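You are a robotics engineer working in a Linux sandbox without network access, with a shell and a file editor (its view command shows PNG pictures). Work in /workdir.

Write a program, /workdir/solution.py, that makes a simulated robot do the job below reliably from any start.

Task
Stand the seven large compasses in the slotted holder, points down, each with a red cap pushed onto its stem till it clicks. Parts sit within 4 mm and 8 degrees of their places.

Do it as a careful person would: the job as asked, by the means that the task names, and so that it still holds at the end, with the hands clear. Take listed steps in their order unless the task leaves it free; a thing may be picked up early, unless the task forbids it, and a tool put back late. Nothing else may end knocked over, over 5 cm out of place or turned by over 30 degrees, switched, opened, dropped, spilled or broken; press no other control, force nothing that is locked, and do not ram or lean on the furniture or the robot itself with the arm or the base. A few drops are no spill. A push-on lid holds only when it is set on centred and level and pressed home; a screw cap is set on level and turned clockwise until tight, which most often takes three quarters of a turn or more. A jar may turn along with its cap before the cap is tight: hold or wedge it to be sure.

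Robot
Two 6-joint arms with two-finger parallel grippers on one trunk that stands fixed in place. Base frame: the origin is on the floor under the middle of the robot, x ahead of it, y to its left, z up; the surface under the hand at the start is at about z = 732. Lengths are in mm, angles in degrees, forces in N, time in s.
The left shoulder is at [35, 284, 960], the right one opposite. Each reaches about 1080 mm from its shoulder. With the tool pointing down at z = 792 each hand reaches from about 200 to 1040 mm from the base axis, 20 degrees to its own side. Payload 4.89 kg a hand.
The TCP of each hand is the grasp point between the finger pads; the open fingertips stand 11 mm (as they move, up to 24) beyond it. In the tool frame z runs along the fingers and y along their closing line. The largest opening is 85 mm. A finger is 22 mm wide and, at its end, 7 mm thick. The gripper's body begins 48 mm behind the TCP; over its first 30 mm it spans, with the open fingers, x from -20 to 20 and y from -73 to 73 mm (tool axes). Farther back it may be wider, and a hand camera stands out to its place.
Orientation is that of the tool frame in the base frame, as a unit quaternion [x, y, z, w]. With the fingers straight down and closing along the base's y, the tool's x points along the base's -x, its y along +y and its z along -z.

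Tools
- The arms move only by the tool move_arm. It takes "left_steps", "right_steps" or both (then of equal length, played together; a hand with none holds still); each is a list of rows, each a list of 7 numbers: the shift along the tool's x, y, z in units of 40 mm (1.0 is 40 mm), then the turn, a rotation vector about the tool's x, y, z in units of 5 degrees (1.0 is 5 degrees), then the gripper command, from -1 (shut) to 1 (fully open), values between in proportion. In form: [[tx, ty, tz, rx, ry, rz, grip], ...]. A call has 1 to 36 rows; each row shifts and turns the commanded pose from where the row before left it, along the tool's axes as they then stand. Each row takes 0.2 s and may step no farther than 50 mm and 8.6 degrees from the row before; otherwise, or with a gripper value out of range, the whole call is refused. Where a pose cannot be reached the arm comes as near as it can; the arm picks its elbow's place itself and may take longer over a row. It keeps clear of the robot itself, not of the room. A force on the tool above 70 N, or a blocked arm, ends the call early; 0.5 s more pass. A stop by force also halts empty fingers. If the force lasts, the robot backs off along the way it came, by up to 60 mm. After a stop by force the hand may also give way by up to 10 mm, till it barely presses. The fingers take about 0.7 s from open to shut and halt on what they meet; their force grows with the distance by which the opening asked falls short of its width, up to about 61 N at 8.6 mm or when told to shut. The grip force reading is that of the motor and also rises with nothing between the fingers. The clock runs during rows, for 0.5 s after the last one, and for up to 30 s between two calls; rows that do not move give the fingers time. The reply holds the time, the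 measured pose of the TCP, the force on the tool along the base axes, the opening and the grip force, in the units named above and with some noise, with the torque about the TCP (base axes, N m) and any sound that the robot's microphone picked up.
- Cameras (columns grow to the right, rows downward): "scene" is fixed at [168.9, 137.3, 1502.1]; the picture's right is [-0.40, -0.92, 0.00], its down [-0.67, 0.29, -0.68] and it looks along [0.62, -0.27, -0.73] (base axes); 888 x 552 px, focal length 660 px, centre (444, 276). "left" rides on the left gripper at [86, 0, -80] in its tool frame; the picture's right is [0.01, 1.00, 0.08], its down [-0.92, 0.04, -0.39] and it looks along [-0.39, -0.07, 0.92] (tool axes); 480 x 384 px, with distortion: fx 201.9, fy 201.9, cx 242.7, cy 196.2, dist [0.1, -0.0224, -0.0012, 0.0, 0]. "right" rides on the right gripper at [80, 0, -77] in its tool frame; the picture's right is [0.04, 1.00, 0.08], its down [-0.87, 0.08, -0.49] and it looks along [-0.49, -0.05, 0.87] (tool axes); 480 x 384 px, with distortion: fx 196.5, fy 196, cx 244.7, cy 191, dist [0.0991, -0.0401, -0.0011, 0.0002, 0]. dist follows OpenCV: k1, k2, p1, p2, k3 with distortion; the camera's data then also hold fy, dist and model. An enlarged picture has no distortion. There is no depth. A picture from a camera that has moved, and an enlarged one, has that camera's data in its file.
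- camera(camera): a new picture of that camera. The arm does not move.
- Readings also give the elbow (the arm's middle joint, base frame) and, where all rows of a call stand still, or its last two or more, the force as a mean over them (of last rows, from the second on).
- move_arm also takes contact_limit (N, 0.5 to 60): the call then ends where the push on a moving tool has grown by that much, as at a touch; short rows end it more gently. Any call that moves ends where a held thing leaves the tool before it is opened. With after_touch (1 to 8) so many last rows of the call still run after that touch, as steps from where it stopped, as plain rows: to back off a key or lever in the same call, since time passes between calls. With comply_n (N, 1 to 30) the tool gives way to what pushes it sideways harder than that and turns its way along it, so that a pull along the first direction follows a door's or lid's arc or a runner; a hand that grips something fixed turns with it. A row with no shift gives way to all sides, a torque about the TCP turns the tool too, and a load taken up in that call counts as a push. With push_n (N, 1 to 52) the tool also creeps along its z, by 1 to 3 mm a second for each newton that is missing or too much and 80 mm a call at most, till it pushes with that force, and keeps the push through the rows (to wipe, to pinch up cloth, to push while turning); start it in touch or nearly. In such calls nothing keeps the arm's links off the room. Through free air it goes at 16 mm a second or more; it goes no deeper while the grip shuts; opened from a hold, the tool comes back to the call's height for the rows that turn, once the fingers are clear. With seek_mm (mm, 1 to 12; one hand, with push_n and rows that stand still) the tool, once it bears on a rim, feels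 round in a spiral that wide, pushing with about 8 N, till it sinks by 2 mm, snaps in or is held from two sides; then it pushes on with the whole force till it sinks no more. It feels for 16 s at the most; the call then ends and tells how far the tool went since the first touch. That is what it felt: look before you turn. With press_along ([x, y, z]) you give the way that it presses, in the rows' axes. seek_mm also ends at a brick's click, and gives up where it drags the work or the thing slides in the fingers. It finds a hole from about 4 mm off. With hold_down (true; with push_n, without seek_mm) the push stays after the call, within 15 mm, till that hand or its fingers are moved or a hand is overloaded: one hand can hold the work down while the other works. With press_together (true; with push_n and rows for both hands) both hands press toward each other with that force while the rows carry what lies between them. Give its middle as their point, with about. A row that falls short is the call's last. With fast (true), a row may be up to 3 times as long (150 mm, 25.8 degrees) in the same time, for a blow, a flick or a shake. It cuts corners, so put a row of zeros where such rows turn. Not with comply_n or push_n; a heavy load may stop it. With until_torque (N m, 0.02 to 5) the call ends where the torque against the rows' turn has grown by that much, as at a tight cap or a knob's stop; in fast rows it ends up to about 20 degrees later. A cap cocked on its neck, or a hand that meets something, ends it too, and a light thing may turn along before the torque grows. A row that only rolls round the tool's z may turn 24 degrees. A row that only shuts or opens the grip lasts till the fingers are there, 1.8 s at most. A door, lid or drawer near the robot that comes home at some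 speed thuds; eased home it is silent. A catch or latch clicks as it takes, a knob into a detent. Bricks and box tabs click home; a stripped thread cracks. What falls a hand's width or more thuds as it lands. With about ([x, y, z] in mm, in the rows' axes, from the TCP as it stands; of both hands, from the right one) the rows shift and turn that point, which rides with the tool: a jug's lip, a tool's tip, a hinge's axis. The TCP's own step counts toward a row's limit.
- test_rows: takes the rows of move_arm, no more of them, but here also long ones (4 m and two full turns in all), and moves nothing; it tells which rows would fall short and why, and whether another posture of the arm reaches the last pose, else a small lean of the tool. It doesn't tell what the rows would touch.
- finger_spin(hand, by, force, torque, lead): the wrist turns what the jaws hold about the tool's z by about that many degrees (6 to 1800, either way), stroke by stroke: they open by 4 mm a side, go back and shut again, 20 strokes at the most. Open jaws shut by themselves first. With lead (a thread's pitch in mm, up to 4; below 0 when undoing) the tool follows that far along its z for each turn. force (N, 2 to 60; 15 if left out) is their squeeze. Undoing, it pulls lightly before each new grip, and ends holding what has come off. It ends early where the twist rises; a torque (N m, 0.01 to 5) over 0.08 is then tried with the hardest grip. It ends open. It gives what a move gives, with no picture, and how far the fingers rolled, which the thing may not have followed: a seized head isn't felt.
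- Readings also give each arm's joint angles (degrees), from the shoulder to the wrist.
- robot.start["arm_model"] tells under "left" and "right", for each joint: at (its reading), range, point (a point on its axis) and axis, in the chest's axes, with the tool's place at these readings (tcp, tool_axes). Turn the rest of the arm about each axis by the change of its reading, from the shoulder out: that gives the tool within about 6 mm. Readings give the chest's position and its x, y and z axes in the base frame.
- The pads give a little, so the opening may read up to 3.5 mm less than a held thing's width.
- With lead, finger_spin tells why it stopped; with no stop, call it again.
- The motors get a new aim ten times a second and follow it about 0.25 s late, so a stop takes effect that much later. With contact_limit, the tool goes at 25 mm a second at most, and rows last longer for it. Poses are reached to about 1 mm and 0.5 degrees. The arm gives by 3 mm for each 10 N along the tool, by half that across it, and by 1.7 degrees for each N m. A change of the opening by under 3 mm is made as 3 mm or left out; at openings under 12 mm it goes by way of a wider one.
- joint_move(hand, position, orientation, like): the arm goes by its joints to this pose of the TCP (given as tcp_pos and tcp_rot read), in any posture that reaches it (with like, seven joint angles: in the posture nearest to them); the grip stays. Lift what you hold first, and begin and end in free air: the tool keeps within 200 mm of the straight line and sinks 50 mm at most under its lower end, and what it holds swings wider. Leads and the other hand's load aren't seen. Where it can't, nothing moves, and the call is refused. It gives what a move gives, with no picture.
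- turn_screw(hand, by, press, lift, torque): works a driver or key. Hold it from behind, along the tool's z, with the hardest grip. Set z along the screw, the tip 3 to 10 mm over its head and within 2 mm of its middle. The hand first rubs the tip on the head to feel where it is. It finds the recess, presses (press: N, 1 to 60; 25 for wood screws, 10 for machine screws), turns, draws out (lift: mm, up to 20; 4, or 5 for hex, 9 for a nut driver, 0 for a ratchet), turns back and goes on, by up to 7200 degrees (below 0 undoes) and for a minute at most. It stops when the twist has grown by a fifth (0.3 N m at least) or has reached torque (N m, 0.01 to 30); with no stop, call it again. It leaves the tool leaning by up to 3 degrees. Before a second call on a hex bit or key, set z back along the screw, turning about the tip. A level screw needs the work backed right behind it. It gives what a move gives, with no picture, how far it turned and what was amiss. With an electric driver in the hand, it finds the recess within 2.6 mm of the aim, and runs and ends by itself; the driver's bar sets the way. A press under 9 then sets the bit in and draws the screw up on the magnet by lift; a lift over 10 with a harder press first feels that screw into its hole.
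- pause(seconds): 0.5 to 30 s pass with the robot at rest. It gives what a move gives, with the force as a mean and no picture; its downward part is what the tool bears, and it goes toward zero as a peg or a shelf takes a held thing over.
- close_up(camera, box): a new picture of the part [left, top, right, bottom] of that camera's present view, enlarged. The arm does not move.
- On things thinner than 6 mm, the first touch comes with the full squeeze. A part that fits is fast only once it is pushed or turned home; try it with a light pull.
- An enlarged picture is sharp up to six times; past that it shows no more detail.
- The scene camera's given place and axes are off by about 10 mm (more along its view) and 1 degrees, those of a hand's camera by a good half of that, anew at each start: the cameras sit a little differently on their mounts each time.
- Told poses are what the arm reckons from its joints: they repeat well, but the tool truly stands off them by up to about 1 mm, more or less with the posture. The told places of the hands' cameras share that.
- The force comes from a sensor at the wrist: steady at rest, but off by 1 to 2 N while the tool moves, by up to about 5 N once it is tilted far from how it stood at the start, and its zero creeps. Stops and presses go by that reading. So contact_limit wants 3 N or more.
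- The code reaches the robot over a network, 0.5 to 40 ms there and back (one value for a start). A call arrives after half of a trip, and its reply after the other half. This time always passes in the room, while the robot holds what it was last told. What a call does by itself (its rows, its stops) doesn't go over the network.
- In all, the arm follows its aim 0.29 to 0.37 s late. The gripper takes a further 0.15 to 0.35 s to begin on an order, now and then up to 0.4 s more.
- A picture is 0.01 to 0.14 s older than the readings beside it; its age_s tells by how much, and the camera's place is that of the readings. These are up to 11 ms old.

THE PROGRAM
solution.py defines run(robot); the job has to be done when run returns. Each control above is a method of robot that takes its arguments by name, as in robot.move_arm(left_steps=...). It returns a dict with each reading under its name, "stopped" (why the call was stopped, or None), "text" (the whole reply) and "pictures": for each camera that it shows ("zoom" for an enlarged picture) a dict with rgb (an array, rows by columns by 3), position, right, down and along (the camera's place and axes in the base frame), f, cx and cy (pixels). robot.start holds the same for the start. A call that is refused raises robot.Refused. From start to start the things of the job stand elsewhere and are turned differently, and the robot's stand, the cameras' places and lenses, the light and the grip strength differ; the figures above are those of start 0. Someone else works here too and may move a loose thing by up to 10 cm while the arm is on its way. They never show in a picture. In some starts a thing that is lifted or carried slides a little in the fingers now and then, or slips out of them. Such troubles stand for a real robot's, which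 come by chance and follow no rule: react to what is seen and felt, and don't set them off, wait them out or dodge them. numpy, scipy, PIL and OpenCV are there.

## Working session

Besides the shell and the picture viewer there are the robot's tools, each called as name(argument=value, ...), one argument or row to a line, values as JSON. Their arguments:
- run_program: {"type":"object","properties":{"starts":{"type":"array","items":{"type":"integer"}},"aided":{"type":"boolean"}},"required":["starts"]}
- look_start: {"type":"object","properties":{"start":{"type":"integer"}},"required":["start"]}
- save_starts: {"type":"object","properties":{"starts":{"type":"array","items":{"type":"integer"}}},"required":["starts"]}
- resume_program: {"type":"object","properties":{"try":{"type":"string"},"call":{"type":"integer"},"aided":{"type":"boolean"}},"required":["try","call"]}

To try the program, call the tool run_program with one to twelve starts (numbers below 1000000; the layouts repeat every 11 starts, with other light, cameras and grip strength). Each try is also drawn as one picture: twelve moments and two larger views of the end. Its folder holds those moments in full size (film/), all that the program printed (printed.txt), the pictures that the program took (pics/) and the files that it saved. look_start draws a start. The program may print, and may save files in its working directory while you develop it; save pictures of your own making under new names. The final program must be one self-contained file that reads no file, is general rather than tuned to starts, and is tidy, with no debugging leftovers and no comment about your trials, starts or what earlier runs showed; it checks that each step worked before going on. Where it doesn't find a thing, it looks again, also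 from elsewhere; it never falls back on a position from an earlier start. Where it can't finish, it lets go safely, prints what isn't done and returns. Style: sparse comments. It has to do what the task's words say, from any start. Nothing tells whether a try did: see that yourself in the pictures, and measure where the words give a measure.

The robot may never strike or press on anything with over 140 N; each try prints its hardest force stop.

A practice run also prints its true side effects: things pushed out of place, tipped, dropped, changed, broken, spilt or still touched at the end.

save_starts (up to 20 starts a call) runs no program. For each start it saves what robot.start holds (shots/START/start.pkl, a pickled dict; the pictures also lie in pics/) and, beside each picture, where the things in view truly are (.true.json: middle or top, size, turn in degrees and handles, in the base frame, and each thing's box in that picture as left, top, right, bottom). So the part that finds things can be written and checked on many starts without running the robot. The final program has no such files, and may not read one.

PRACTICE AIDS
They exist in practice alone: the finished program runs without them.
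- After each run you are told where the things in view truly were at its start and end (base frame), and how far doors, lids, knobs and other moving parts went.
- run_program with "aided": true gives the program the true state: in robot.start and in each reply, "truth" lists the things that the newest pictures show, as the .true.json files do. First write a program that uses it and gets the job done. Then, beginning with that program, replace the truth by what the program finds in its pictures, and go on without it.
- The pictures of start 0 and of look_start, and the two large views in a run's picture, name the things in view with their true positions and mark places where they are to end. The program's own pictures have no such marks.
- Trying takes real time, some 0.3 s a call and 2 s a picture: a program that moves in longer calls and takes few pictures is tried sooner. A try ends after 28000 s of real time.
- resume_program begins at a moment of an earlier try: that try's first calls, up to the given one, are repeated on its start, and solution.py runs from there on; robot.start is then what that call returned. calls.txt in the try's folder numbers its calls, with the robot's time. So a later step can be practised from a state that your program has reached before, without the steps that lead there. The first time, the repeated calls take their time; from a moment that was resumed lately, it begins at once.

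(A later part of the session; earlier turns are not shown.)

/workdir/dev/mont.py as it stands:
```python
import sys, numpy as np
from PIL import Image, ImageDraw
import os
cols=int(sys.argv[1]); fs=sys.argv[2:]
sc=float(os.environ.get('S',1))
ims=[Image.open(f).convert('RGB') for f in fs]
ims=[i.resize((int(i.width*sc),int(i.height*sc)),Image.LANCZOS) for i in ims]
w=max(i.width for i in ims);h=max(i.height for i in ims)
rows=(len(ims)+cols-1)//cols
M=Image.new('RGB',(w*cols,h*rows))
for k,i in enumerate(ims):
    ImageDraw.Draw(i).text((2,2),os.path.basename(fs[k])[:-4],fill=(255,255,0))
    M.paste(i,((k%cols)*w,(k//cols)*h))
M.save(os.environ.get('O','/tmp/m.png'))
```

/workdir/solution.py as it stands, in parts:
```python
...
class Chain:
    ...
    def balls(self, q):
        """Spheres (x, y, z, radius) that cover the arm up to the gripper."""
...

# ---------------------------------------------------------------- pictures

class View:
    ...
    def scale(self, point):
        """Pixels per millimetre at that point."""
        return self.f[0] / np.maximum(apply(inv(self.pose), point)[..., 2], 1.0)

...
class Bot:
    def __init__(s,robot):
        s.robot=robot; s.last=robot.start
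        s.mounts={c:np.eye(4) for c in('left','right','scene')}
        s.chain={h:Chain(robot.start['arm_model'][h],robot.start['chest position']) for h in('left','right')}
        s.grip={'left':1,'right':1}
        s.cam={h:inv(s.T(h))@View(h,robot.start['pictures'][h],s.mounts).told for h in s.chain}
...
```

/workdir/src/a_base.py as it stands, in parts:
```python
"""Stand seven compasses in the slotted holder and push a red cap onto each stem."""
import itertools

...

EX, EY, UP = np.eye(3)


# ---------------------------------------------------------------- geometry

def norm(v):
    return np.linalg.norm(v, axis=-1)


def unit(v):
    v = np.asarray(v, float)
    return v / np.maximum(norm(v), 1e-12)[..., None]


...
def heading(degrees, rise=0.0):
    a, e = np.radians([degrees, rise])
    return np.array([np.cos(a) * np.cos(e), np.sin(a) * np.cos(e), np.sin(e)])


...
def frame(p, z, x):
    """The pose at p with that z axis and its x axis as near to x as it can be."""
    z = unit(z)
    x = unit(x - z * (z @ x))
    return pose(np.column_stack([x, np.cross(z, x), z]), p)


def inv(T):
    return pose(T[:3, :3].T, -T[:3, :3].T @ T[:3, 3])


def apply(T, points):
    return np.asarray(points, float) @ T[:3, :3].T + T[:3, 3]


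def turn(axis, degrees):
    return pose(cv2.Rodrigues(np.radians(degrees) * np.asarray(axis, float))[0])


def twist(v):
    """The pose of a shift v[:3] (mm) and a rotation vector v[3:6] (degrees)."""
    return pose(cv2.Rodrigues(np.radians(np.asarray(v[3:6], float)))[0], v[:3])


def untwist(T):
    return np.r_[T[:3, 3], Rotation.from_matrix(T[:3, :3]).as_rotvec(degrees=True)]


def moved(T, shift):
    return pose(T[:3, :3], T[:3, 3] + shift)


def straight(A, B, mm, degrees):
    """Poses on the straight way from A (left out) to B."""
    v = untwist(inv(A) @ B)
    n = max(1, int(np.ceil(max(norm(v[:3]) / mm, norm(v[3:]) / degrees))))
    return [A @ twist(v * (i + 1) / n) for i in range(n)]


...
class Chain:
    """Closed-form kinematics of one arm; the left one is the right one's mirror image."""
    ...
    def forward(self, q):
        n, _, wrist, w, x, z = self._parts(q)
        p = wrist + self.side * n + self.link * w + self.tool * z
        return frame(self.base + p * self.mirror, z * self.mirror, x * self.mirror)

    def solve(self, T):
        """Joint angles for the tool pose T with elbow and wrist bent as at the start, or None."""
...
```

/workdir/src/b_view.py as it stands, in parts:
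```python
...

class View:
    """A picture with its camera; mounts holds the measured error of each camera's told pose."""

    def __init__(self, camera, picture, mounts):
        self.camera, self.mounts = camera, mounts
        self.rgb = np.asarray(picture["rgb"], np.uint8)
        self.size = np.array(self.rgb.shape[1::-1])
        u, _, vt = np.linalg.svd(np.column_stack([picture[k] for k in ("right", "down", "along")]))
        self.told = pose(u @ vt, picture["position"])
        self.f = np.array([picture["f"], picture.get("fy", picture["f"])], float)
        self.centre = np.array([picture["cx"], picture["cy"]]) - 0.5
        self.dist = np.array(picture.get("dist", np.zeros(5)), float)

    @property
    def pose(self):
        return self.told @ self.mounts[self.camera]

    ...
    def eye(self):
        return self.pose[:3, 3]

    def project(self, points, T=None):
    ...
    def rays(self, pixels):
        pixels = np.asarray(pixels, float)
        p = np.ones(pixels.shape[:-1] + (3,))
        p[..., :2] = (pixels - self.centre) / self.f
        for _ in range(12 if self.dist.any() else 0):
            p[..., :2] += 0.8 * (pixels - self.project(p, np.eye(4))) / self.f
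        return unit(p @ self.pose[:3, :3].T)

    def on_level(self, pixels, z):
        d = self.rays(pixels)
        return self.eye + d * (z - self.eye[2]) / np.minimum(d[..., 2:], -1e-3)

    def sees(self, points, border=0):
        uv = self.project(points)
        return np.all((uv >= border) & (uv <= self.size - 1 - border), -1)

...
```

View /tmp/m.png

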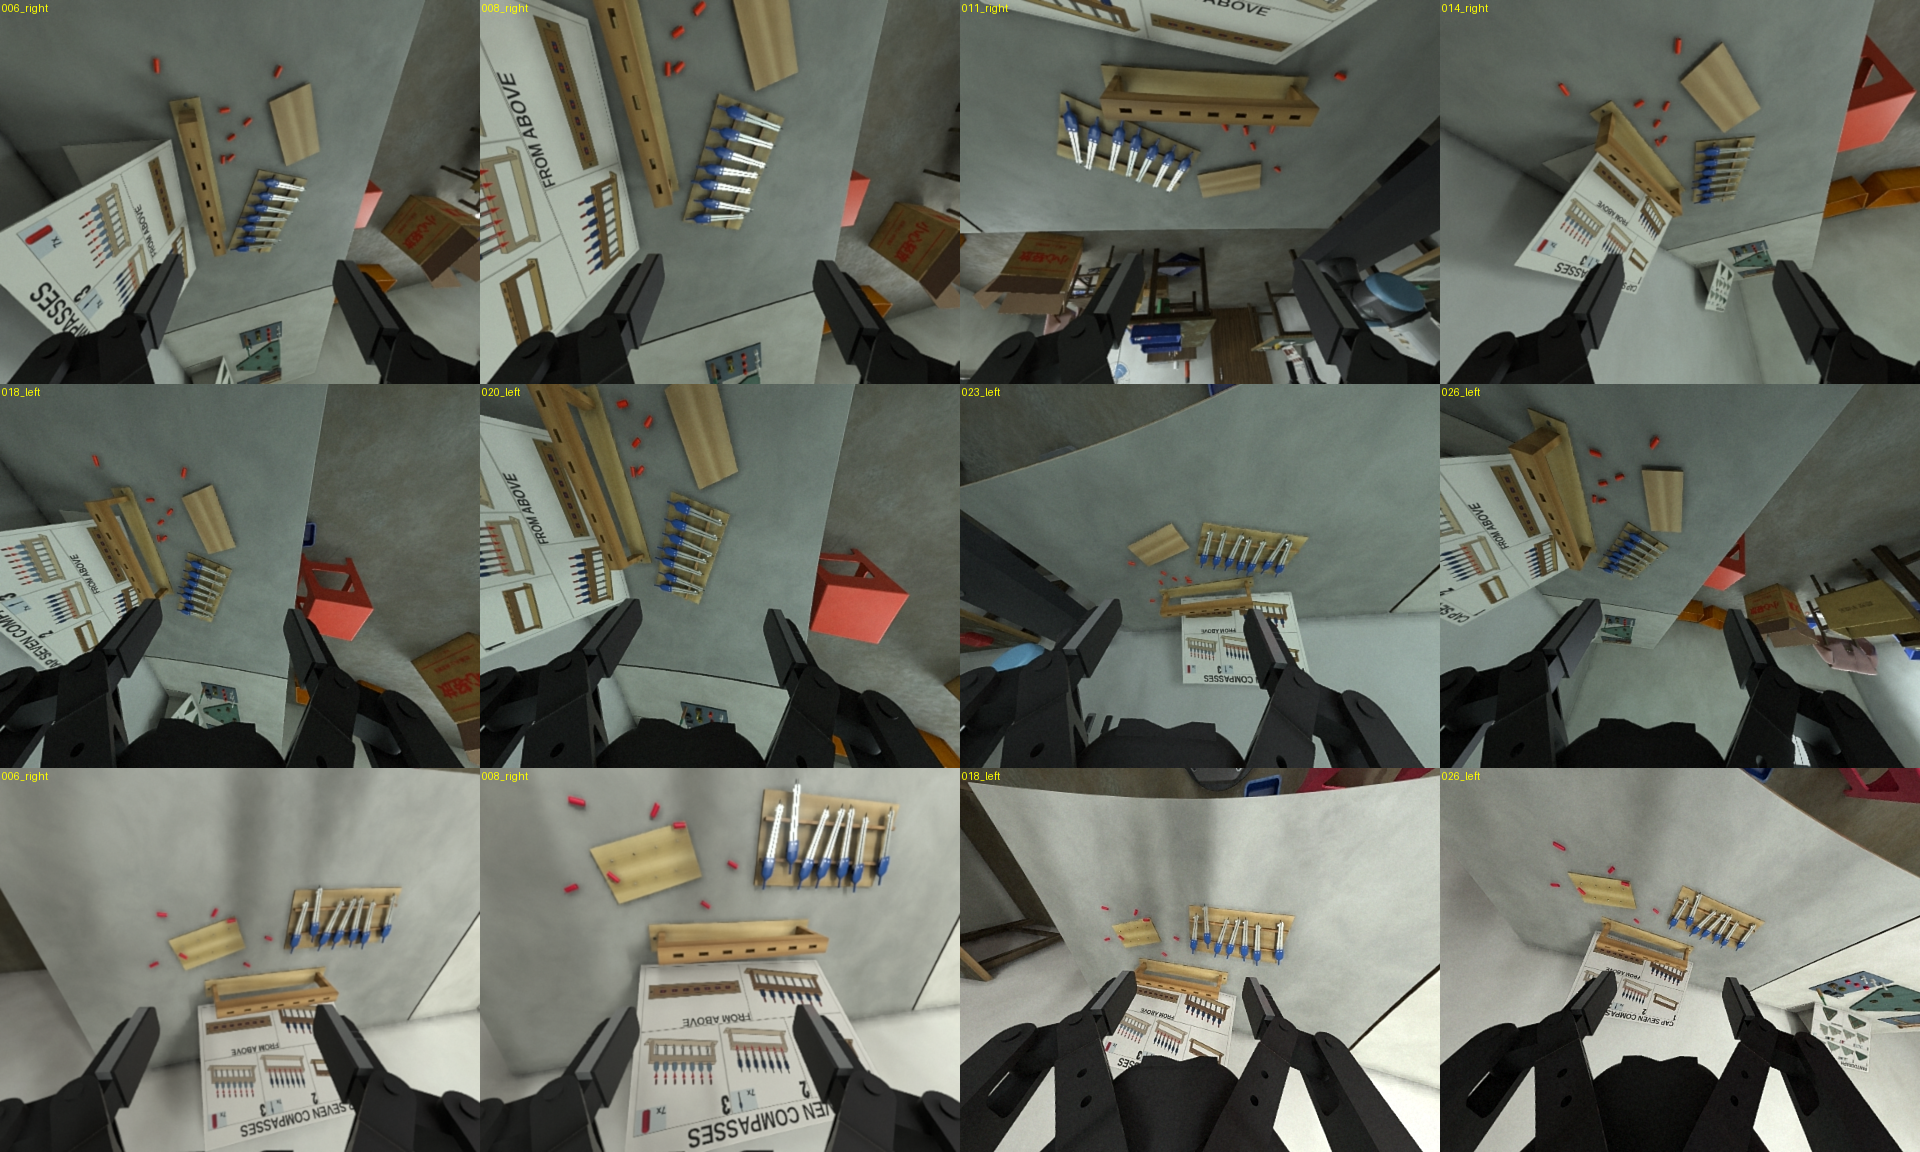

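```bash
cd /workdir; python3 - <<'E'
s=open('src/b_view.py').read()
s=s.replace('''class View:
    """A picture with its camera; mounts holds the measured error of each camera's told pose."""

    def __init__(self, camera, picture, mounts):
        self.camera, self.mounts = camera, mounts
''','''class Camera:
    """What is learnt about a camera: the error of its told pose, and its colour cast."""

    def __init__(self, name):
        self.name, self.mount, self.white = name, np.eye(4), np.ones(3)


class View:
    def __init__(self, camera, picture):
        self.camera = camera
        self.shift = np.zeros(3)
''').replace("return self.told @ self.mounts[self.camera]","return moved(self.told @ self.camera.mount, self.shift)")
s+='''
    @functools.cached_property
    def colour(self):
        return cv2.GaussianBlur((self.rgb / self.camera.white).astype(np.float32), (0, 0), 0.6)

    @functools.cached_property
    def tones(self):
        r, g, b = np.moveaxis(self.colour, -1, 0)
        total = r + g + b + 30
        return {"red": np.minimum(r - g, r - 2 * g + b) / total,
                "blue": np.minimum(b - r, 2.5 * (b - g)) / total,
                "wood": np.minimum(r - b, 3 * (g - b)) / total,
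                "light": np.log(total)}

    def blobs(self, tone):
        """Patches of that tone, each as an array of its pixels."""
        image = self.tones[tone]
        low, high = {"red": (0.12, 0.2), "blue": (0.09, 0.14)}[tone]
        labels, _ = ndimage.label(image > low)
        found = []
        for i, box in enumerate(ndimage.find_objects(labels)):
            mask = labels[box] == i + 1
            if mask.sum() >= 6 and image[box][mask].max() > high:
                mask &= image[box] > 0.4 * np.percentile(image[box][mask], 85)
                rows, columns = np.nonzero(ndimage.binary_fill_holes(mask))
                found.append(np.c_[columns + box[1].start, rows + box[0].start])
        return found

    def spots(self, tone, z):
        """Middles of the whole patches that have the size of a cap (red) or a compass head (blue) at height z."""
        least, most = {"red": (50, 330), "blue": (250, 1150)}[tone]
        found = []
        for pixels in self.blobs(tone):
            middle = pixels.mean(0)
            ray = self.rays([middle, middle + [1, 0], middle + [0, 1]])
            distance = norm(self.on_level(middle, z) - self.eye)
            area = len(pixels) * norm(np.cross(ray[1] - ray[0], ray[2] - ray[0])) * distance ** 2
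            whole = pixels.min() > 0 and np.all(pixels.max(0) < self.size - 1)
            if whole and ray[0, 2] < -0.4 and least < area < most:
                found.append(middle)
        return np.reshape(found, (-1, 2))


def sample(image, pixels):
    pixels = np.asarray(pixels, np.float32)
    grid = pixels.reshape(len(pixels), -1, 2)
    values = cv2.remap(image, grid, None, cv2.INTER_LINEAR, borderMode=cv2.BORDER_REPLICATE)
    return values.reshape(pixels.shape[:-1] + image.shape[2:])


def level_grid(z, step):
    x, y = np.meshgrid(np.arange(*WORK_X, step), np.arange(*WORK_Y, step), indexing="ij")
    return np.stack([x, y, np.full(x.shape, z)], -1)


def in_work_area(p):
    return WORK_X[0] < p[0] < WORK_X[1] and WORK_Y[0] < p[1] < WORK_Y[1]


def balance(camera, views, table):
    """Take the table's colour as grey."""
    grid = level_grid(table, 15).reshape(-1, 3)
    colours = np.vstack([sample(v.rgb, v.project(grid[v.sees(grid)])) for v in views if v.sees(grid).any()]) + 1.0
    colours = colours[colours.sum(1) > 0.7 * np.median(colours.sum(1))]
    camera.white = np.median(colours / colours.mean(1, keepdims=True), 0)


# ---------------------------------------------------------------- calibration

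def match_spots(views, table, slack, gate):
    """Group the spots of all views into tracks: (tone, [(view, pixel, place on its level), ...])."""
    seen = []
    for view in views:
        spots = [(tone, uv, view.on_level(uv, table + z)) for tone, z in LEVEL.items()
                 for uv in view.spots(tone, table + z)]
        seen.append((view, [s for s in spots if in_work_area(s[2])]))
    tracks = []
    for view, spots in seen:
        pairs = []
        if spots and tracks:
            places = np.array([np.median([p for _, _, p in t], 0) for _, t in tracks])
            weight = np.array([min(len(t), 3) for _, t in tracks])
            gaps = places[None] - np.array([s[2] for s in spots])[:, None]
            gaps[np.array([[s[0] != tone for tone, _ in tracks] for s in spots])] = 1e4
            shift = max([np.zeros(3), *gaps[norm(gaps) < slack]], key=lambda s: (
                weight * np.exp(-(norm(gaps - s) / gate) ** 2)).max(1).sum() - norm(s) / 40)
            spots = [(tone, uv, p + shift) for tone, uv, p in spots]
            d = norm(gaps - shift)
            pairs = [(i, j) for i, j in enumerate(d.argmin(1)) if d[i, j] < gate and d[:, j].argmin() == i]
        for i, (tone, uv, p) in enumerate(spots):
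            if i in dict(pairs):
                tracks[dict(pairs)[i]][1].append((view, uv, p))
            else:
                tracks.append((tone, [(view, uv, p)]))
    return [t for t in tracks if len(t[1]) >= 3]


def adjust(tracks, table):
    """Bundle adjustment of the cameras' mounts and the tracked points; gives the points and their misfit (mm)."""
    views = list(dict.fromkeys(v for _, t in tracks for v, _, _ in t))
    cameras = list(dict.fromkeys(v.camera for v in views))
    points = np.array([np.median([v.on_level(uv, p[2]) for v, uv, p in t], 0) for _, t in tracks])
    noise = np.array([1.2 if tone == "blue" else 0.4 for tone, _ in tracks])
    levels, data = points[:, 2].copy(), []
    for view in views:
        index, pixels = zip(*[(j, uv) for j, (_, t) in enumerate(tracks) for v, uv, _ in t if v is view])
        data.append((view, cameras.index(view.camera), np.array(index), view.rays(pixels) @ view.pose[:3, :3]))
    spread = np.array([np.repeat([6, 0.6], 3) * (2 if c.name == "scene" else 1) for c in cameras])

    def misses(x):
        mounts, p = x[:spread.size].reshape(-1, 6), x[spread.size:].reshape(-1, 3)
        return np.vstack([np.cross(apply(inv(v.told @ twist(mounts[c])), p[j]), rays) for v, c, j, rays in data])

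    index = np.concatenate([d[2] for d in data])
    x = np.r_[np.ravel([untwist(c.mount) for c in cameras]), points.ravel()]
    for tolerance in (30, 8, 4, 2.5, 2.5):
        weight = 1 / noise[index] / np.hypot(1, norm(misses(x)) / noise[index] / tolerance) ** 2
        x = least_squares(lambda x: np.r_[(misses(x) * weight[:, None]).ravel(), x[:spread.size] / spread.ravel(),
                                          (x[spread.size + 2::3] - levels) / 40], x, method="lm", xtol=1e-4).x
    for camera, mount in zip(cameras, x[:spread.size].reshape(-1, 6)):
        camera.mount = twist(mount)
    misfit = norm(misses(x))
    return x[spread.size:].reshape(-1, 3), np.array([np.median(misfit[index == j]) for j in range(len(tracks))])


def calibrate(views, table):
    """Set the cameras' mounts from the caps and heads that several views share; gives the table's height."""
    for slack, gate in ((40, 12), (15, 9), (0, 7)):
        tracks = match_spots(views, table, slack, gate)
        if len(tracks) < 4:
            return None, []
        points, misfit = adjust(tracks, table)
        under = points[:, 2] - [LEVEL[tone] for tone, _ in tracks]
        good = (misfit < 3) & (abs(under - table) < 30)
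        if good.sum() < 4:
            return None, []
        table = np.median(under[good])
    return table, [t for t, ok in zip(tracks, good) if ok]


def slot_map(view, z):
    """How much each pixel looks like a small dark opening in wood."""
    size = int(max(5, 13 * view.f[0] / max(view.eye[2] - z, 100))) | 1
    disc = cv2.getStructuringElement(cv2.MORPH_ELLIPSE, (size, size))
    dark = cv2.morphologyEx(view.tones["light"], cv2.MORPH_BLACKHAT, disc)
    wood = cv2.blur((view.tones["wood"] > 0.07).astype(np.float32), (size, size))
    return np.minimum(dark, 0.5) * np.clip(4 * wood - 2.6, 0, 1)


def find_holder(views, table):
    """Rough pose of the row of slots, and how clearly it shows."""
    best = (0, None)
    steps = np.arange(2 * COUNT - 1) / 2 - (COUNT - 1) / 2
    maps = [slot_map(v, table + HOLDER_HEIGHT) for v in views]

    def evidence(points):
        return sum(sample(m, v.project(points)) * v.sees(points) for v, m in zip(views, maps)) / len(views)

    for z in table + HOLDER_HEIGHT + np.array([0, -4, 4, -8, 8]):
        grid = level_grid(z, 3)
        image = cv2.GaussianBlur(evidence(grid), (0, 0), 1.5)
        peak = (image == ndimage.maximum_filter(image, 7)) & (image > 0.01)
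        peaks = grid[peak][np.argsort(-image[peak])[:120]]
        i, j = np.nonzero(np.triu(abs(norm(peaks[:, None] - peaks) / (COUNT - 1) / PITCH - 1) < 0.06))
        for a, b in zip(peaks[i], peaks[j]):
            along = (b - a) / (COUNT - 1)
            line = (a + b) / 2 + steps[:, None] * along
            across = np.cross(UP, unit(along))
            e = evidence(line[:, None, None] + np.outer([0, -10, 10], across)[:, None] + np.outer([-6, 0, 6], unit(along))).mean(-1)
            score = np.sort(e[::2, 0] - e[::2, 1:].max(1))[:4].mean() - e[1::2, 0].mean()
            if score > best[0]:
                best = (score, frame((a + b) / 2, UP, along))
    return best
'''
open('src/b_view.py','w').write(s)
s=open('src/a_base.py').read()
s=s.replace("import itertools","import functools\nimport itertools").replace('''EX, EY, UP = np.eye(3)
''','''EX, EY, UP = np.eye(3)
COUNT = 7
TABLE_GUESS = 732.0
WORK_X, WORK_Y = (230, 1230), (-660, 660)
LEVEL = {"red": 5.0, "blue": 20.0}
PITCH, HOLDER_HEIGHT = 45.0, 108.0
''')
open('src/a_base.py','w').write(s)
E
cat > dev/lib.py <<'E'
import glob,json,os,sys,time,pickle
from PIL import Image
for f in sorted(glob.glob('/workdir/src/*.py')): exec(compile(open(f).read(),f,'exec'))
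np.set_printoptions(precision=2,suppress=True,linewidth=170)
def loadpic(f):
    d=json.load(open(f[:-4]+'.json')); d['rgb']=np.array(Image.open(f).convert('RGB')); return d
def log(*a): print(*a)
def montage(ims,cols,out='/tmp/m.png'):
    w=max(i.shape[1] for i in ims);h=max(i.shape[0] for i in ims)
    M=np.zeros((h*((len(ims)+cols-1)//cols),w*cols,3),np.uint8)
    for k,i in enumerate(ims): M[(k//cols)*h:(k//cols)*h+i.shape[0],(k%cols)*w:(k%cols)*w+i.shape[1]]=i
    Image.fromarray(M).save(out)
E
cat > /tmp/a.py <<'E'
exec(open('/workdir/dev/lib.py').read())
for st in (1,2,3,10):
    t0=time.time()
    cams={c:Camera(c) for c in('left','right','scene')}
    fs=sorted(glob.glob(f'runs/004_start{st}/pics/*.png'))
    fs=fs[3:]+fs[:2]
    views=[View(cams[f.split('_')[-1][:-4]],loadpic(f)) for f in fs]
    for c in cams.values(): balance(c,[v for v in views if v.camera is c],732)
    table,tracks=calibrate(views,732)
    P,m=adjust(tracks,table)
    print(st,table,time.time()-t0,[untwist(c.mount) for c in cams.values()])
    T=np.array([x['centre'] for x in json.load(open(f'shots/{st}/pics/000_scene.true.json'))['things'] if x['name']=='red cap'])
    print(' '.join('%s%d:%.1f'%(tone[0],len(t),mm) for (tone,t),mm in zip(tracks,m)))
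    print(*[(p-T[norm(T-p).argmin()]).round(1) for (tone,t),p in zip(tracks,P) if tone=='red'])
    s,H=find_holder(views,table); print(s,H[:3,3],H[:3,0],time.time()-t0)
E
python3 /tmp/a.py
```

```text
1 719.9876492658445 2.5950186252593994 [array([-1.92,  5.56, -4.38,  0.26, -0.31, -0.34]), array([ 1.92, -0.97,  2.09,  0.33,  0.16,  0.48]), array([ 8.52, -0.74, -3.8 ,  1.02, -0.43,  0.31])]
r11:0.3 r9:0.3 r11:0.5 r11:0.4 r10:0.5 r9:0.4 r11:0.3 b11:0.7 b10:0.9 b10:0.5 b10:0.5 b11:0.8 b9:0.8 b9:0.3
[-0.5  0.7 -0.9] [-1.2 -0.9 -0.4] [-1.3 -0.3 -0.4] [-0.4  0.6 -0.5] [-1.  -0.1 -0.4] [-0.7  0.2 -1.2] [-0.1  0.3 -0.7]
0.26357567 [900.5   -9.   827.99] [-0.03 -1.    0.  ] 6.177212715148926
2 736.4958072016077 2.2909770011901855 [array([ 3.71, -2.21,  2.34, -0.2 ,  0.33, -0.04]), array([-2.31,  1.56, -4.45,  0.08, -0.02,  0.11]), array([ 1.31,  5.05, 13.14,  0.92,  0.13,  0.99])]
r8:0.2 r9:0.3 r10:0.4 r11:0.4 r11:0.3 b10:0.8 b6:0.7 b6:0.7 b7:0.7 b7:0.8 b5:0.6 b5:1.0
[ 0.1 -0.2 -0.3] [0.1 0.4 0.1] [ 0.9 -0.4  0.1] [ 1.  -0.4  0. ] [ 0.2  0.1 -0.3]
0.32111013 [ 756.5 -192.   840.5] [-0.99 -0.11  0.  ] 5.0131471157073975
3 739.5351745704124 2.657017230987549 [array([ 1.93,  1.94,  4.5 , -0.55,  0.  ,  0.36]), array([ 1.43,  2.88, -4.25,  0.45,  0.17,  0.23]), array([ 0.42,  2.21,  9.6 , -0.43, -0.49,  0.8 ])]
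r7:0.2 r9:0.2 r11:0.3 r12:0.2 r12:0.3 r12:0.3 b12:0.6 b10:0.6 b9:0.8 b7:0.5 b8:0.6 r10:0.3 b5:0.8 b5:0.5
[-1.   1.2  0.7] [-0.6  0.   0.5] [-0.1  0.8  0.4] [-0.8  0.8  0.5] [-0.4  0.2  0.4] [0.2 0.3 0.5] [-1.3  0.5  0. ]
0.12716128 [ 740.   -429.    847.54] [-1.   -0.02  0.  ] 5.872453451156616
10 732.9341488110898 2.4967119693756104 [array([ 0.94, -0.43, -0.95, -0.89, -0.44,  0.32]), array([-5.75, -0.3 ,  6.89,  0.11,  0.24,  0.13]), array([ 2.63, -2.39, -3.69,  0.13, -0.22,  1.04])]
r7:0.4 r7:0.2 r8:0.2 r10:0.4 r11:0.2 r11:0.5 b11:1.1 b7:0.6 b7:0.6 b7:1.2 b7:0.6 b7:0.9 b7:0.7 r6:0.3
[-1.1 -0.8  1.4] [-1.4 -0.5  1.6] [-1.1 -0.4  1.5] [-1.6 -0.3  1.7] [-0.6 -0.7  1.2] [-1.3 -0.7  1.4] [-0.6 -0.4  1.9]
0.29284257 [ 705.5  -262.5   840.93] [-1.   -0.01  0.  ] 5.432228326797485
```

```bash
cd /workdir; cat > src/d_arm.py <<'E'


# ---------------------------------------------------------------- the robot

class Eye(Camera):
    """A camera that takes pictures; arm is the arm it rides on, if any."""

    def __init__(self, robot, name, arm=None):
        super().__init__(name)
        self.robot, self.arm = robot, arm
        self.first = View(self, robot.start["pictures"][name])
        self.bracket = inv(arm.pose) @ self.first.told if arm else None

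    def preview(self, tool=None):
        """The view's geometry, now or with the tool at that pose."""
        view = copy.copy(self.first)
        if self.arm:
            view.told = (self.arm.pose if tool is None else tool) @ self.bracket
        return view

    def _view(self, picture):
        view = View(self, picture)
        view.tool = view.told @ inv(self.bracket) if self.arm else None
        return view

    def wide(self):
        return self._view(self.robot.camera(camera=self.name)["pictures"][self.name])

    def zoom(self, points, margin=4.0):
        """An enlarged picture that holds these points and that many millimetres around them."""
        view = self.preview()
        points = np.reshape(points, (-1, 3))
        uv = view.project(points)
        extent = np.ptp(uv, axis=0) + 2 * margin * view.scale(points).max()
        half = view.size * np.clip((extent / view.size).max(), 1 / 6, 1) / 2
        middle = np.clip((uv.min(0) + uv.max(0)) / 2, half, view.size - half)
        box = [int(round(v)) for v in (*(middle - half), *(middle + half))]
        return self._view(self.robot.close_up(camera=self.name, box=box)["pictures"]["zoom"])


class Arm:
    def __init__(self, robot, name, readings):
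        self.robot, self.name, self.readings = robot, name, readings
        self.chain = Chain(robot.start["arm_model"][name], robot.start["chest position"])
        self.eye = Eye(robot, name, self)
        self.opening = OPEN

    def _read(self, key):
        return np.array(self.readings[f"{self.name}_{key}"], float)

    @property
    def pose(self):
        return pose(Rotation.from_quat(self._read("tcp_rot")).as_matrix(), self._read("tcp_pos"))

    @property
    def joints(self):
        return np.delete(self._read("joint angles"), 2)

    @property
    def width(self):
        return float(self._read("grip_width"))

    @property
    def force(self):
        return self._read("wrist_force")

    def _play(self, steps, **options):
        grip = 2 * self.opening / OPEN - 1
        rows = [[float(x) for x in (*(v[:3] / 40), *(v[3:] / 5), grip)] for v in steps]
        reply = self.robot.move_arm(**{f"{self.name}_steps": rows}, **options)
        self.readings.update(reply)
        return reply

    def follow(self, poses, **options):
        for i in range(0, len(poses), 36):
            part = [self.pose] + poses[i:i + 36]
            reply = self._play([untwist(inv(a) @ b) for a, b in zip(part, part[1:])], **options)
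            if reply["stopped"]:
                break
        return reply

    def line(self, goal, mm=20.0, degrees=5.0, **options):
        return self.follow(straight(self.pose, goal, mm, degrees) + [goal], **options)

    def shift(self, by, mm=20.0, **options):
        return self.line(moved(self.pose, by), mm, **options)

    def jaws(self, opening):
        self.opening = opening
        return self._play(np.zeros((2, 6)))
E
sed -i 's/^import functools/import copy\nimport functools/; s/^COUNT = 7/COUNT = 7\nOPEN = 85.0/' src/a_base.py
cat > dev/expbase.py <<'E'

import time,pickle,os
np.set_printoptions(precision=2,suppress=True,linewidth=170)
def log(*a):
    with open('log.txt','a') as f: print(*a,file=f)
def go(a,B):
    q0=a.joints;q1=a.chain.solve(B)
    n=int(np.abs(q1-q0).max()/1.0)+2
    Ts=[a.chain.forward(q) for q in np.linspace(q0,q1,n)]; Ts[-1]=B
    out=[];A=Ts[0]
    for T in Ts[1:]:
        v=untwist(inv(A)@T)
        if norm(v[:3])>25 or norm(v[3:])>5.5: out.append(T);A=T
    return a.follow(out+[B,B])
def look(a,eye,tgt,down,tip=-12):
    z=unit(np.array(tgt)-eye)
    return frame(eye,z,np.cross(down,z))@turn(EX,tip)@inv(a.eye.bracket@a.eye.mount)
def park(a): go(a,frame([430,330 if a.name=='left' else -290,1120],-UP,-EX))
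def rep(tag,a,r):
    log(tag,r['stopped'],a.pose[:3,3],'F',a.force,'w',a.width,[l for l in r['text'].split('\n') if not l.startswith(('left','right','chest','time'))])
def setup(robot,tag):
    rd=dict(robot.start)
    if 'arm_model' not in robot.start or 'left' not in robot.start['pictures']:
        robot.start=pickle.load(open(f'/workdir/shots/{tag}/start.pkl','rb'))
        now=rd; rd=dict(robot.start)
    else: now={}
    L,R=Arm(robot,'left',rd),Arm(robot,'right',rd); S=Eye(robot,'scene'); rd.update(now)
    eyes=[L.eye,R.eye,S]
    fn=f'/workdir/dev/cal{tag}.pkl'
    if os.path.exists(fn):
        ms,table,H=pickle.load(open(fn,'rb'))
        for e,(m,w) in zip(eyes,ms): e.mount,e.white=m,w
        return L,R,S,table,H
    for a in(L,R): a.shift([0,0,1120-a.pose[2,3]])
    park(L); views=[]
    for a,sg in((R,-1),(L,1)):
        for eye,tgt,yaw in [((500,200,1190),(680,100,730),0),((750,150,1170),(850,50,730),0),((600,-80,1190),(750,0,730),-40),((820,330,1150),(750,50,730),-100),((380,0,1150),(750,100,730),20)]:
            T=look(a,np.array(eye)*[1,sg,1.],np.array(tgt)*[1,sg,1.],heading(yaw*sg))
            if a.chain.solve(T) is None: continue
            go(a,T); views.append(a.eye.wide())
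        park(a)
    views+=[S.wide(),L.eye.first,R.eye.first]
    for c in eyes: balance(c,[v for v in views if v.camera is c],732)
    table,tracks=calibrate(views,732); H=find_holder(views,table)[1]
    pickle.dump(([(e.mount,e.white) for e in eyes],table,H),open(f'cal{tag}.pkl','wb'))
    return L,R,S,table,H
E
cat > dev/exp2.py <<'E'
def run(robot):
    L,R,S,table,H=setup(robot,0)
    log(table,H)
    c=H[:3,3]; ax=H[:3,0]*np.sign(H[0,0]); n=np.cross(UP,ax)
    for k in(-3,0,3): S.zoom(c+ax*k*50-40*UP,70)
    go(R,look(R,c-100*ax+n*70+UP*150,c-100*ax,-n+ax)); R.eye.wide(); R.eye.zoom([c-180*ax,c-90*ax],15); R.eye.zoom([c-135*ax],15)
    go(R,look(R,c-200*ax+UP*150,c-130*ax,ax)); R.eye.wide(); R.eye.zoom([c-180*ax,c-90*ax],15); R.eye.zoom([c-135*ax],15)
    u=heading(87); m=np.array([726,-48,750.]); g=m-68*u
    go(R,look(R,m+UP*260,m,EX))
    R.line(look(R,m+UP*170,m,EX)); R.eye.zoom([m-78*u,m+78*u],10)
    for s in(-50,0,50): R.eye.zoom(m+s*u)
    G=frame(g,-UP,u)@turn(EX,-25)@turn(EY,25)@pose(p=[0,0,-18])
    R.jaws(22); go(R,moved(G,[0,0,100])); r=R.line(G,10,contact_limit=6); rep('down',R,r)
    R.eye.wide(); R.eye.zoom(g,20); S.zoom(g)
    rep('shut',R,R.jaws(0)); R.eye.wide(); R.eye.zoom(g,20); S.zoom(g)
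    rep('up',R,R.shift([0,0,100])); R.eye.wide(); R.eye.zoom(g+100*UP,20)
    rep('up',R,R.shift([0,0,150]))
    C=frame(g,-u,np.cross(u,UP)); p=np.array([650,-120,table+260]); C2=frame(p,UP,np.cross(n,UP))
    rep('turn',R,go(R,C2@inv(C)@G))
    R.eye.wide(); R.eye.zoom([p,p-145*UP],10); S.zoom([p,p-145*UP],10)
    for d in (heading(0),heading(20),heading(40)):
        T=look(L,p-80*UP+d*200,p-80*UP,-UP,0)
        for yaw in(0,-20,-35,20,35):
            T2=moved(turn(UP,yaw)@moved(T,-(p+d*200)),p+d*200)
            if L.chain.solve(T2) is not None: break
        else: continue
        go(L,T2); L.eye.wide(); L.eye.zoom([p,p-145*UP],10)
        for s in(15,70,125): L.eye.zoom(p-s*UP)
        break
E
cat src/*.py dev/expbase.py dev/exp2.py > solution.py
```

```text
(no output)
```

run_program(
  starts=[0],
)

```text
start 0: the program ran to its end; ended at 78 s after 57 calls; force stops 0; side effects: batch compass7 is still touched; picture: runs/005_start0/film.png
truly, at the start (base frame, mm): large compass middle [988.0, -44.0, 750.0], turned 174.0 degrees; large compass middle [948.0, -63.0, 750.0], turned -7.0 degrees; large compass middle [888.0, -60.0, 750.0], turned -171.0 degrees; large compass middle [851.0, -52.0, 750.0], turned 178.0 degrees; large compass middle [818.0, -48.0, 750.0], turned -11.0 degrees; large compass middle [773.0, -36.0, 750.0], turned 173.0 degrees; large compass middle [726.0, -48.0, 750.0], turned 177.0 degrees; red cap middle [659.0, -26.0, 736.0], turned 152.0 degrees; red cap middle [776.0, -215.0, 736.0], turned 75.0 degrees; red cap middle [449.0, -103.0, 736.0], turned -83.0 degrees; red cap middle [575.0, -223.0, 736.0], turned 111.0 degrees; red cap middle [755.0, -254.0, 742.0], turned -48.0 degrees; red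 cap middle [513.0, -122.0, 742.0], turned 51.0 degrees; red cap middle [431.0, -282.0, 736.0], turned 93.0 degrees; leaflet middle [752.0, -470.0, 855.0], turned -174.0 degrees; peg board middle [579.0, -106.0, 737.0], turned 167.0 degrees
truly, at the end (base frame, mm): large compass middle [988.0, -44.0, 750.0], turned 174.0 degrees; large compass middle [948.0, -63.0, 750.0], turned -7.0 degrees; large compass middle [888.0, -60.0, 750.0], turned -171.0 degrees; large compass middle [851.0, -52.0, 750.0], turned 178.0 degrees; large compass middle [818.0, -48.0, 750.0], turned -11.0 degrees; large compass middle [773.0, -36.0, 750.0], turned 173.0 degrees; large compass middle [652.0, -121.0, 922.0], turned -179.0 degrees; red cap middle [659.0, -26.0, 736.0], turned 152.0 degrees; red cap middle [776.0, -215.0, 736.0], turned 75.0 degrees; red cap middle [449.0, -103.0, 736.0], turned -83.0 degrees; red cap middle [575.0, -223.0, 736.0], turned 111.0 degrees; red cap middle [755.0, -254.0, 742.0], turned -48.0 degrees; red cap middle [513.0, -122.0, 742.0], turned 51.0 degrees; red cap middle [431.0, -282.0, 736.0], turned 93.0 degrees; pencil leg middle [648.0, -121.0, 895.0], turned to 0.0 degrees (shut 0.0, open 60.0); peg board middle [579.0, -106.0, 737.0], turned 167.0 degrees
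truly, parts that move: pencil leg turns from 0 (shut) to 60 (open) degrees: -0 at the start, -0 to -0 on the way, 0 at the end; pencil leg turns from 0 (shut) to 60 (open) degrees: -0 at the start, -0 to -0 on the way, -0 at the end; pencil leg turns from 0 (shut) to 60 (open) degrees: -0 at the start, -0 to -0 on the way, -0 at the end; pencil leg turns from 0 (shut) to 60 (open) degrees: 0 at the start, 0 to 0 on the way, 0 at the end; pencil leg turns from 0 (shut) to 60 (open) degrees: -0 at the start, -0 to -0 on the way, 0 at the end; pencil leg turns from 0 (shut) to 60 (open) degrees: -0 at the start, -0 to -0 on the way, -0 at the end; pencil leg turns from 0 (shut) to 60 (open) degrees: -0 at the start, -0 to -0 on the way, -0 at the end; pencil leg turns from 0 (shut) to 60 (open) degrees: -0 at the start, -0 to -0 on the way, -0 at the end
```

```bash
cd /workdir/runs/005_start0; ls . pics | grep -v json | tr '\n' ' '; cat log.txt; cp cal0.pkl ../../dev/; tail -3 calls.txt; S=0.667 python3 ../../dev/mont.py 6 $(ls pics/*.png | tail -n +16 | xargs -n1 sh -c 'python3 -c "from PIL import Image; import sys; print(sys.argv[1] if Image.open(sys.argv[1]).width==480 else str())" $0')
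```

```text
.: cal0.pkl calls.txt film film.png log.txt pics printed.txt solution.py  pics: 000_left.png 000_right.png 000_scene.png 006_right.png 008_right.png 011_right.png 014_right.png 018_left.png 020_left.png 023_left.png 026_left.png 028_scene.png 029_zoom.png 030_zoom.png 031_zoom.png 034_right.png 035_zoom.png 036_zoom.png 038_right.png 039_zoom.png 040_zoom.png 044_zoom.png 045_zoom.png 046_zoom.png 047_zoom.png 052_right.png 053_zoom.png 054_zoom.png 057_right.png 058_zoom.png 059_zoom.png 061_right.png 062_zoom.png 066_right.png 067_zoom.png 068_zoom.png 731.0787052959784 [[  -1.      0.02    0.    729.5 ]
 [  -0.02   -1.      0.   -282.  ]
 [   0.      0.      1.    839.08]
 [   0.      0.      0.      1.  ]]
down stopped in row 11 (right hand): the force on the tool changed by as much as was asked; the commanded pose now lies on the row's line, as far along as the tool got [ 715.5 -123.5  767.8] F [ 0.9 -1.4  1.6] w 22.0 ["stopped in row 11 (right hand): the force on the tool changed by as much as was asked; the commanded pose now lies on the row's line, as far along as the tool got"]
shut None [ 715.5 -123.6  768. ] F [ 0.7 -2.   1.4] w 4.7 []
up None [ 715.7 -123.5  867.7] F [ 0.7 -1.6  0.1] w 4.7 []
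up None [ 715.8 -123.6 1017.3] F [ 0.9 -1.4  0.2] w 4.7 []
turn None [ 642.9 -104.7  998.8] F [-2.8  1.9  1.2] w 4.7 []
55 78.1 s camera
56 78.1 s close_up
57 78.1 s close_up
```

View /tmp/m.png

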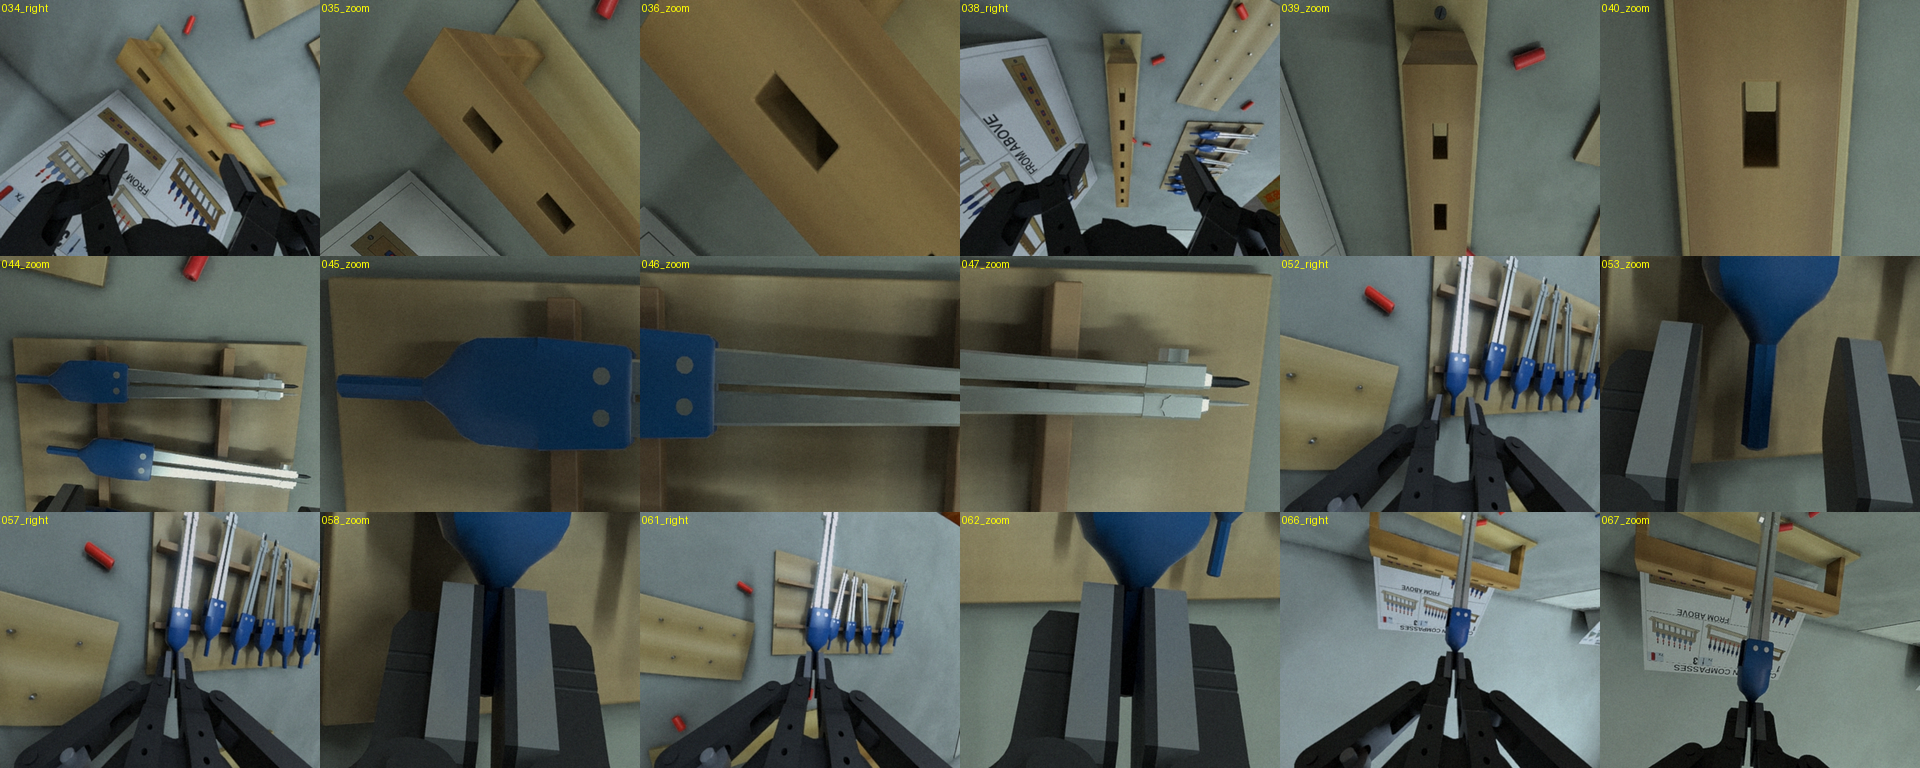

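```bash
cd /workdir; cat >> dev/expbase.py <<'E'
def anylook(a,eye,tgt):
    best=None
    for roll in range(0,360,30):
        for tip in(0,-15,-30):
            for pan in(0,20,-20,35,-35):
                z=unit(tgt-eye)
                T=frame(eye,z,np.cross(-UP+.01*EX,z))@turn(UP,roll)@turn(EX,tip)@turn(EY,pan)@inv(a.eye.bracket@a.eye.mount)
                q=a.chain.solve(T)
                if q is None: continue
                b=a.chain.balls(q)
                if (b[:,2]-b[:,3]).min()<780: continue
                c=abs(pan)+abs(tip)*.5+.1*norm(q-a.joints)-min(a.chain.slack(q),20)-(T[2,3]-eye[2])*.2
                if best is None or c<best[0]: best=(c,T)
    return best[1]
E
cat > dev/exp2.py <<'E'
def run(robot):
    L,R,S,table,H=setup(robot,0)
    p=np.array([650,-120,table+260])
    T=R.pose
    go(R,moved(turn(UP,80)@moved(T,-p),p)); log(R.pose)
    for d in (heading(81),):
        go(L,anylook(L,p-80*UP+d*200,p-80*UP)); L.eye.wide(); L.eye.zoom([p,p-145*UP],10)
        for s in(15,70,125): L.eye.zoom(p-s*UP)
        go(L,anylook(L,p+d*330-60*EX,p-60*EX)); L.eye.zoom([p+30*EX-100*UP,p-260*EX+160*UP])
    go(R,moved(turn(UP,-10)@moved(T,-p),p))
    R.eye.zoom([p,p-60*UP],10)
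E
cat src/*.py dev/expbase.py dev/exp2.py > solution.py
```

```text
(no output)
```

resume_program(
  try="runs/005_start0",
  call=57,
)

```text
start 0: the program ran to its end; ended at 94 s after 11 calls; force stops 0; side effects: none; picture: runs/006_start0/film.png
truly, at the start (base frame, mm): large compass middle [988.0, -44.0, 750.0], turned 174.0 degrees; large compass middle [948.0, -63.0, 750.0], turned -7.0 degrees; large compass middle [888.0, -60.0, 750.0], turned -171.0 degrees; large compass middle [851.0, -52.0, 750.0], turned 178.0 degrees; large compass middle [818.0, -48.0, 750.0], turned -11.0 degrees; large compass middle [773.0, -36.0, 750.0], turned 173.0 degrees; large compass middle [726.0, -48.0, 750.0], turned 177.0 degrees; red cap middle [659.0, -26.0, 736.0], turned 152.0 degrees; red cap middle [776.0, -215.0, 736.0], turned 75.0 degrees; red cap middle [449.0, -103.0, 736.0], turned -83.0 degrees; red cap middle [575.0, -223.0, 736.0], turned 111.0 degrees; red cap middle [755.0, -254.0, 742.0], turned -48.0 degrees; red cap middle [513.0, -122.0, 742.0], turned 51.0 degrees; red cap middle [431.0, -282.0, 736.0], turned 93.0 degrees; leaflet middle [752.0, -470.0, 855.0], turned -174.0 degrees; peg board middle [579.0, -106.0, 737.0], turned 167.0 degrees
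truly, at the end (base frame, mm): large compass middle [888.0, -60.0, 750.0], turned -171.0 degrees; large compass middle [851.0, -52.0, 750.0], turned 178.0 degrees; large compass middle [818.0, -48.0, 750.0], turned -11.0 degrees; large compass middle [773.0, -36.0, 750.0], turned 173.0 degrees; large compass middle [652.0, -170.0, 740.0], turned 178.0 degrees; red cap middle [659.0, -26.0, 736.0], turned 152.0 degrees; red cap middle [776.0, -215.0, 736.0], turned 75.0 degrees; red cap middle [449.0, -103.0, 736.0], turned -83.0 degrees; red cap middle [575.0, -223.0, 736.0], turned 111.0 degrees; red cap middle [755.0, -254.0, 742.0], turned -48.0 degrees; red cap middle [515.0, -123.0, 742.0], turned -39.0 degrees; red cap middle [431.0, -282.0, 736.0], turned 93.0 degrees; pencil leg middle [649.0, -143.0, 741.0], turned to 0.0 degrees (shut 0.0, open 60.0); peg board middle [579.0, -106.0, 737.0], turned 167.0 degrees; pencil leg middle [772.0, -8.0, 750.0], turned to 0.0 degrees (shut 0.0, open 60.0); pencil leg middle [827.0, -23.0, 750.0], turned to 0.0 degrees (shut 0.0, open 60.0)
truly, parts that move: pencil leg turns from 0 (shut) to 60 (open) degrees: -0 at the start, -0 to -0 on the way, 0 at the end; pencil leg turns from 0 (shut) to 60 (open) degrees: -0 at the start, -0 to -0 on the way, 0 at the end; pencil leg turns from 0 (shut) to 60 (open) degrees: -0 at the start, -0 to -0 on the way, -0 at the end; pencil leg turns from 0 (shut) to 60 (open) degrees: 0 at the start, 0 to 0 on the way, 0 at the end; pencil leg turns from 0 (shut) to 60 (open) degrees: -0 at the start, -0 to -0 on the way, 0 at the end; pencil leg turns from 0 (shut) to 60 (open) degrees: -0 at the start, -0 to -0 on the way, -0 at the end; pencil leg turns from 0 (shut) to 60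 (open) degrees: -0 at the start, -0 to -0 on the way, -0 at the end; pencil leg turns from 0 (shut) to 60 (open) degrees: -0 at the start, -0 to -0 on the way, -0 at the end
```

```bash
cd /workdir; sed -i 's/^    eyes=\[L.eye,R.eye,S\]/    eyes=[L.eye,R.eye,S]\n    for a in(L,R): a.opening=0 if a.width<11 else min(a.width,85)/' dev/expbase.py; cat src/*.py dev/expbase.py dev/exp2.py > solution.py
```

```text
(no output)
```

resume_program(
  try="runs/005_start0",
  call=57,
)

```text
start 0: the program ran to its end; ended at 94 s after 11 calls; force stops 0; side effects: batch compass7 is still touched; picture: runs/007_start0/film.png
truly, at the start (base frame, mm): large compass middle [988.0, -44.0, 750.0], turned 174.0 degrees; large compass middle [948.0, -63.0, 750.0], turned -7.0 degrees; large compass middle [888.0, -60.0, 750.0], turned -171.0 degrees; large compass middle [851.0, -52.0, 750.0], turned 178.0 degrees; large compass middle [818.0, -48.0, 750.0], turned -11.0 degrees; large compass middle [773.0, -36.0, 750.0], turned 173.0 degrees; large compass middle [726.0, -48.0, 750.0], turned 177.0 degrees; red cap middle [659.0, -26.0, 736.0], turned 152.0 degrees; red cap middle [776.0, -215.0, 736.0], turned 75.0 degrees; red cap middle [449.0, -103.0, 736.0], turned -83.0 degrees; red cap middle [575.0, -223.0, 736.0], turned 111.0 degrees; red cap middle [755.0, -254.0, 742.0], turned -48.0 degrees; red cap middle [513.0, -122.0, 742.0], turned 51.0 degrees; red cap middle [431.0, -282.0, 736.0], turned 93.0 degrees; leaflet middle [752.0, -470.0, 855.0], turned -174.0 degrees; peg board middle [579.0, -106.0, 737.0], turned 167.0 degrees
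truly, at the end (base frame, mm): large compass middle [888.0, -60.0, 750.0], turned -171.0 degrees; large compass middle [851.0, -52.0, 750.0], turned 178.0 degrees; large compass middle [818.0, -48.0, 750.0], turned -11.0 degrees; large compass middle [773.0, -36.0, 750.0], turned 173.0 degrees; large compass middle [646.0, -120.0, 880.0], turned 173.0 degrees; red cap middle [659.0, -26.0, 736.0], turned 152.0 degrees; red cap middle [776.0, -215.0, 736.0], turned 75.0 degrees; red cap middle [449.0, -103.0, 736.0], turned -83.0 degrees; red cap middle [575.0, -223.0, 736.0], turned 111.0 degrees; red cap middle [755.0, -254.0, 742.0], turned -48.0 degrees; red cap middle [513.0, -122.0, 742.0], turned 51.0 degrees; red cap middle [431.0, -282.0, 736.0], turned 93.0 degrees; pencil leg middle [639.0, -115.0, 854.0], turned to -0.0 degrees (shut 0.0, open 60.0); peg board middle [579.0, -106.0, 737.0], turned 167.0 degrees; pencil leg middle [772.0, -8.0, 750.0], turned to 0.0 degrees (shut 0.0, open 60.0); pencil leg middle [827.0, -23.0, 750.0], turned to 0.0 degrees (shut 0.0, open 60.0)
truly, parts that move: pencil leg turns from 0 (shut) to 60 (open) degrees: 0 at the start, 0 to 0 on the way, -0 at the end; pencil leg turns from 0 (shut) to 60 (open) degrees: 0 at the start, 0 to 0 on the way, 0 at the end; pencil leg turns from 0 (shut) to 60 (open) degrees: 0 at the start, 0 to 0 on the way, 0 at the end; pencil leg turns from 0 (shut) to 60 (open) degrees: 0 at the start, 0 to 0 on the way, 0 at the end; pencil leg turns from 0 (shut) to 60 (open) degrees: -0 at the start, -0 to -0 on the way, -0 at the end; pencil leg turns from 0 (shut) to 60 (open) degrees: 0 at the start, 0 to 0 on the way, 0 at the end
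```

```bash
cd /workdir/runs/007_start0; cat log.txt; python3 ../../dev/mont.py 4 $(ls pics/*.png | grep -v scene | tail -n 7)
```

```text
[[  -0.4    -0.29    0.87  633.7 ]
 [  -0.13    0.96    0.26 -124.7 ]
 [  -0.91   -0.01   -0.42  999.  ]
 [   0.      0.      0.      1.  ]]
```

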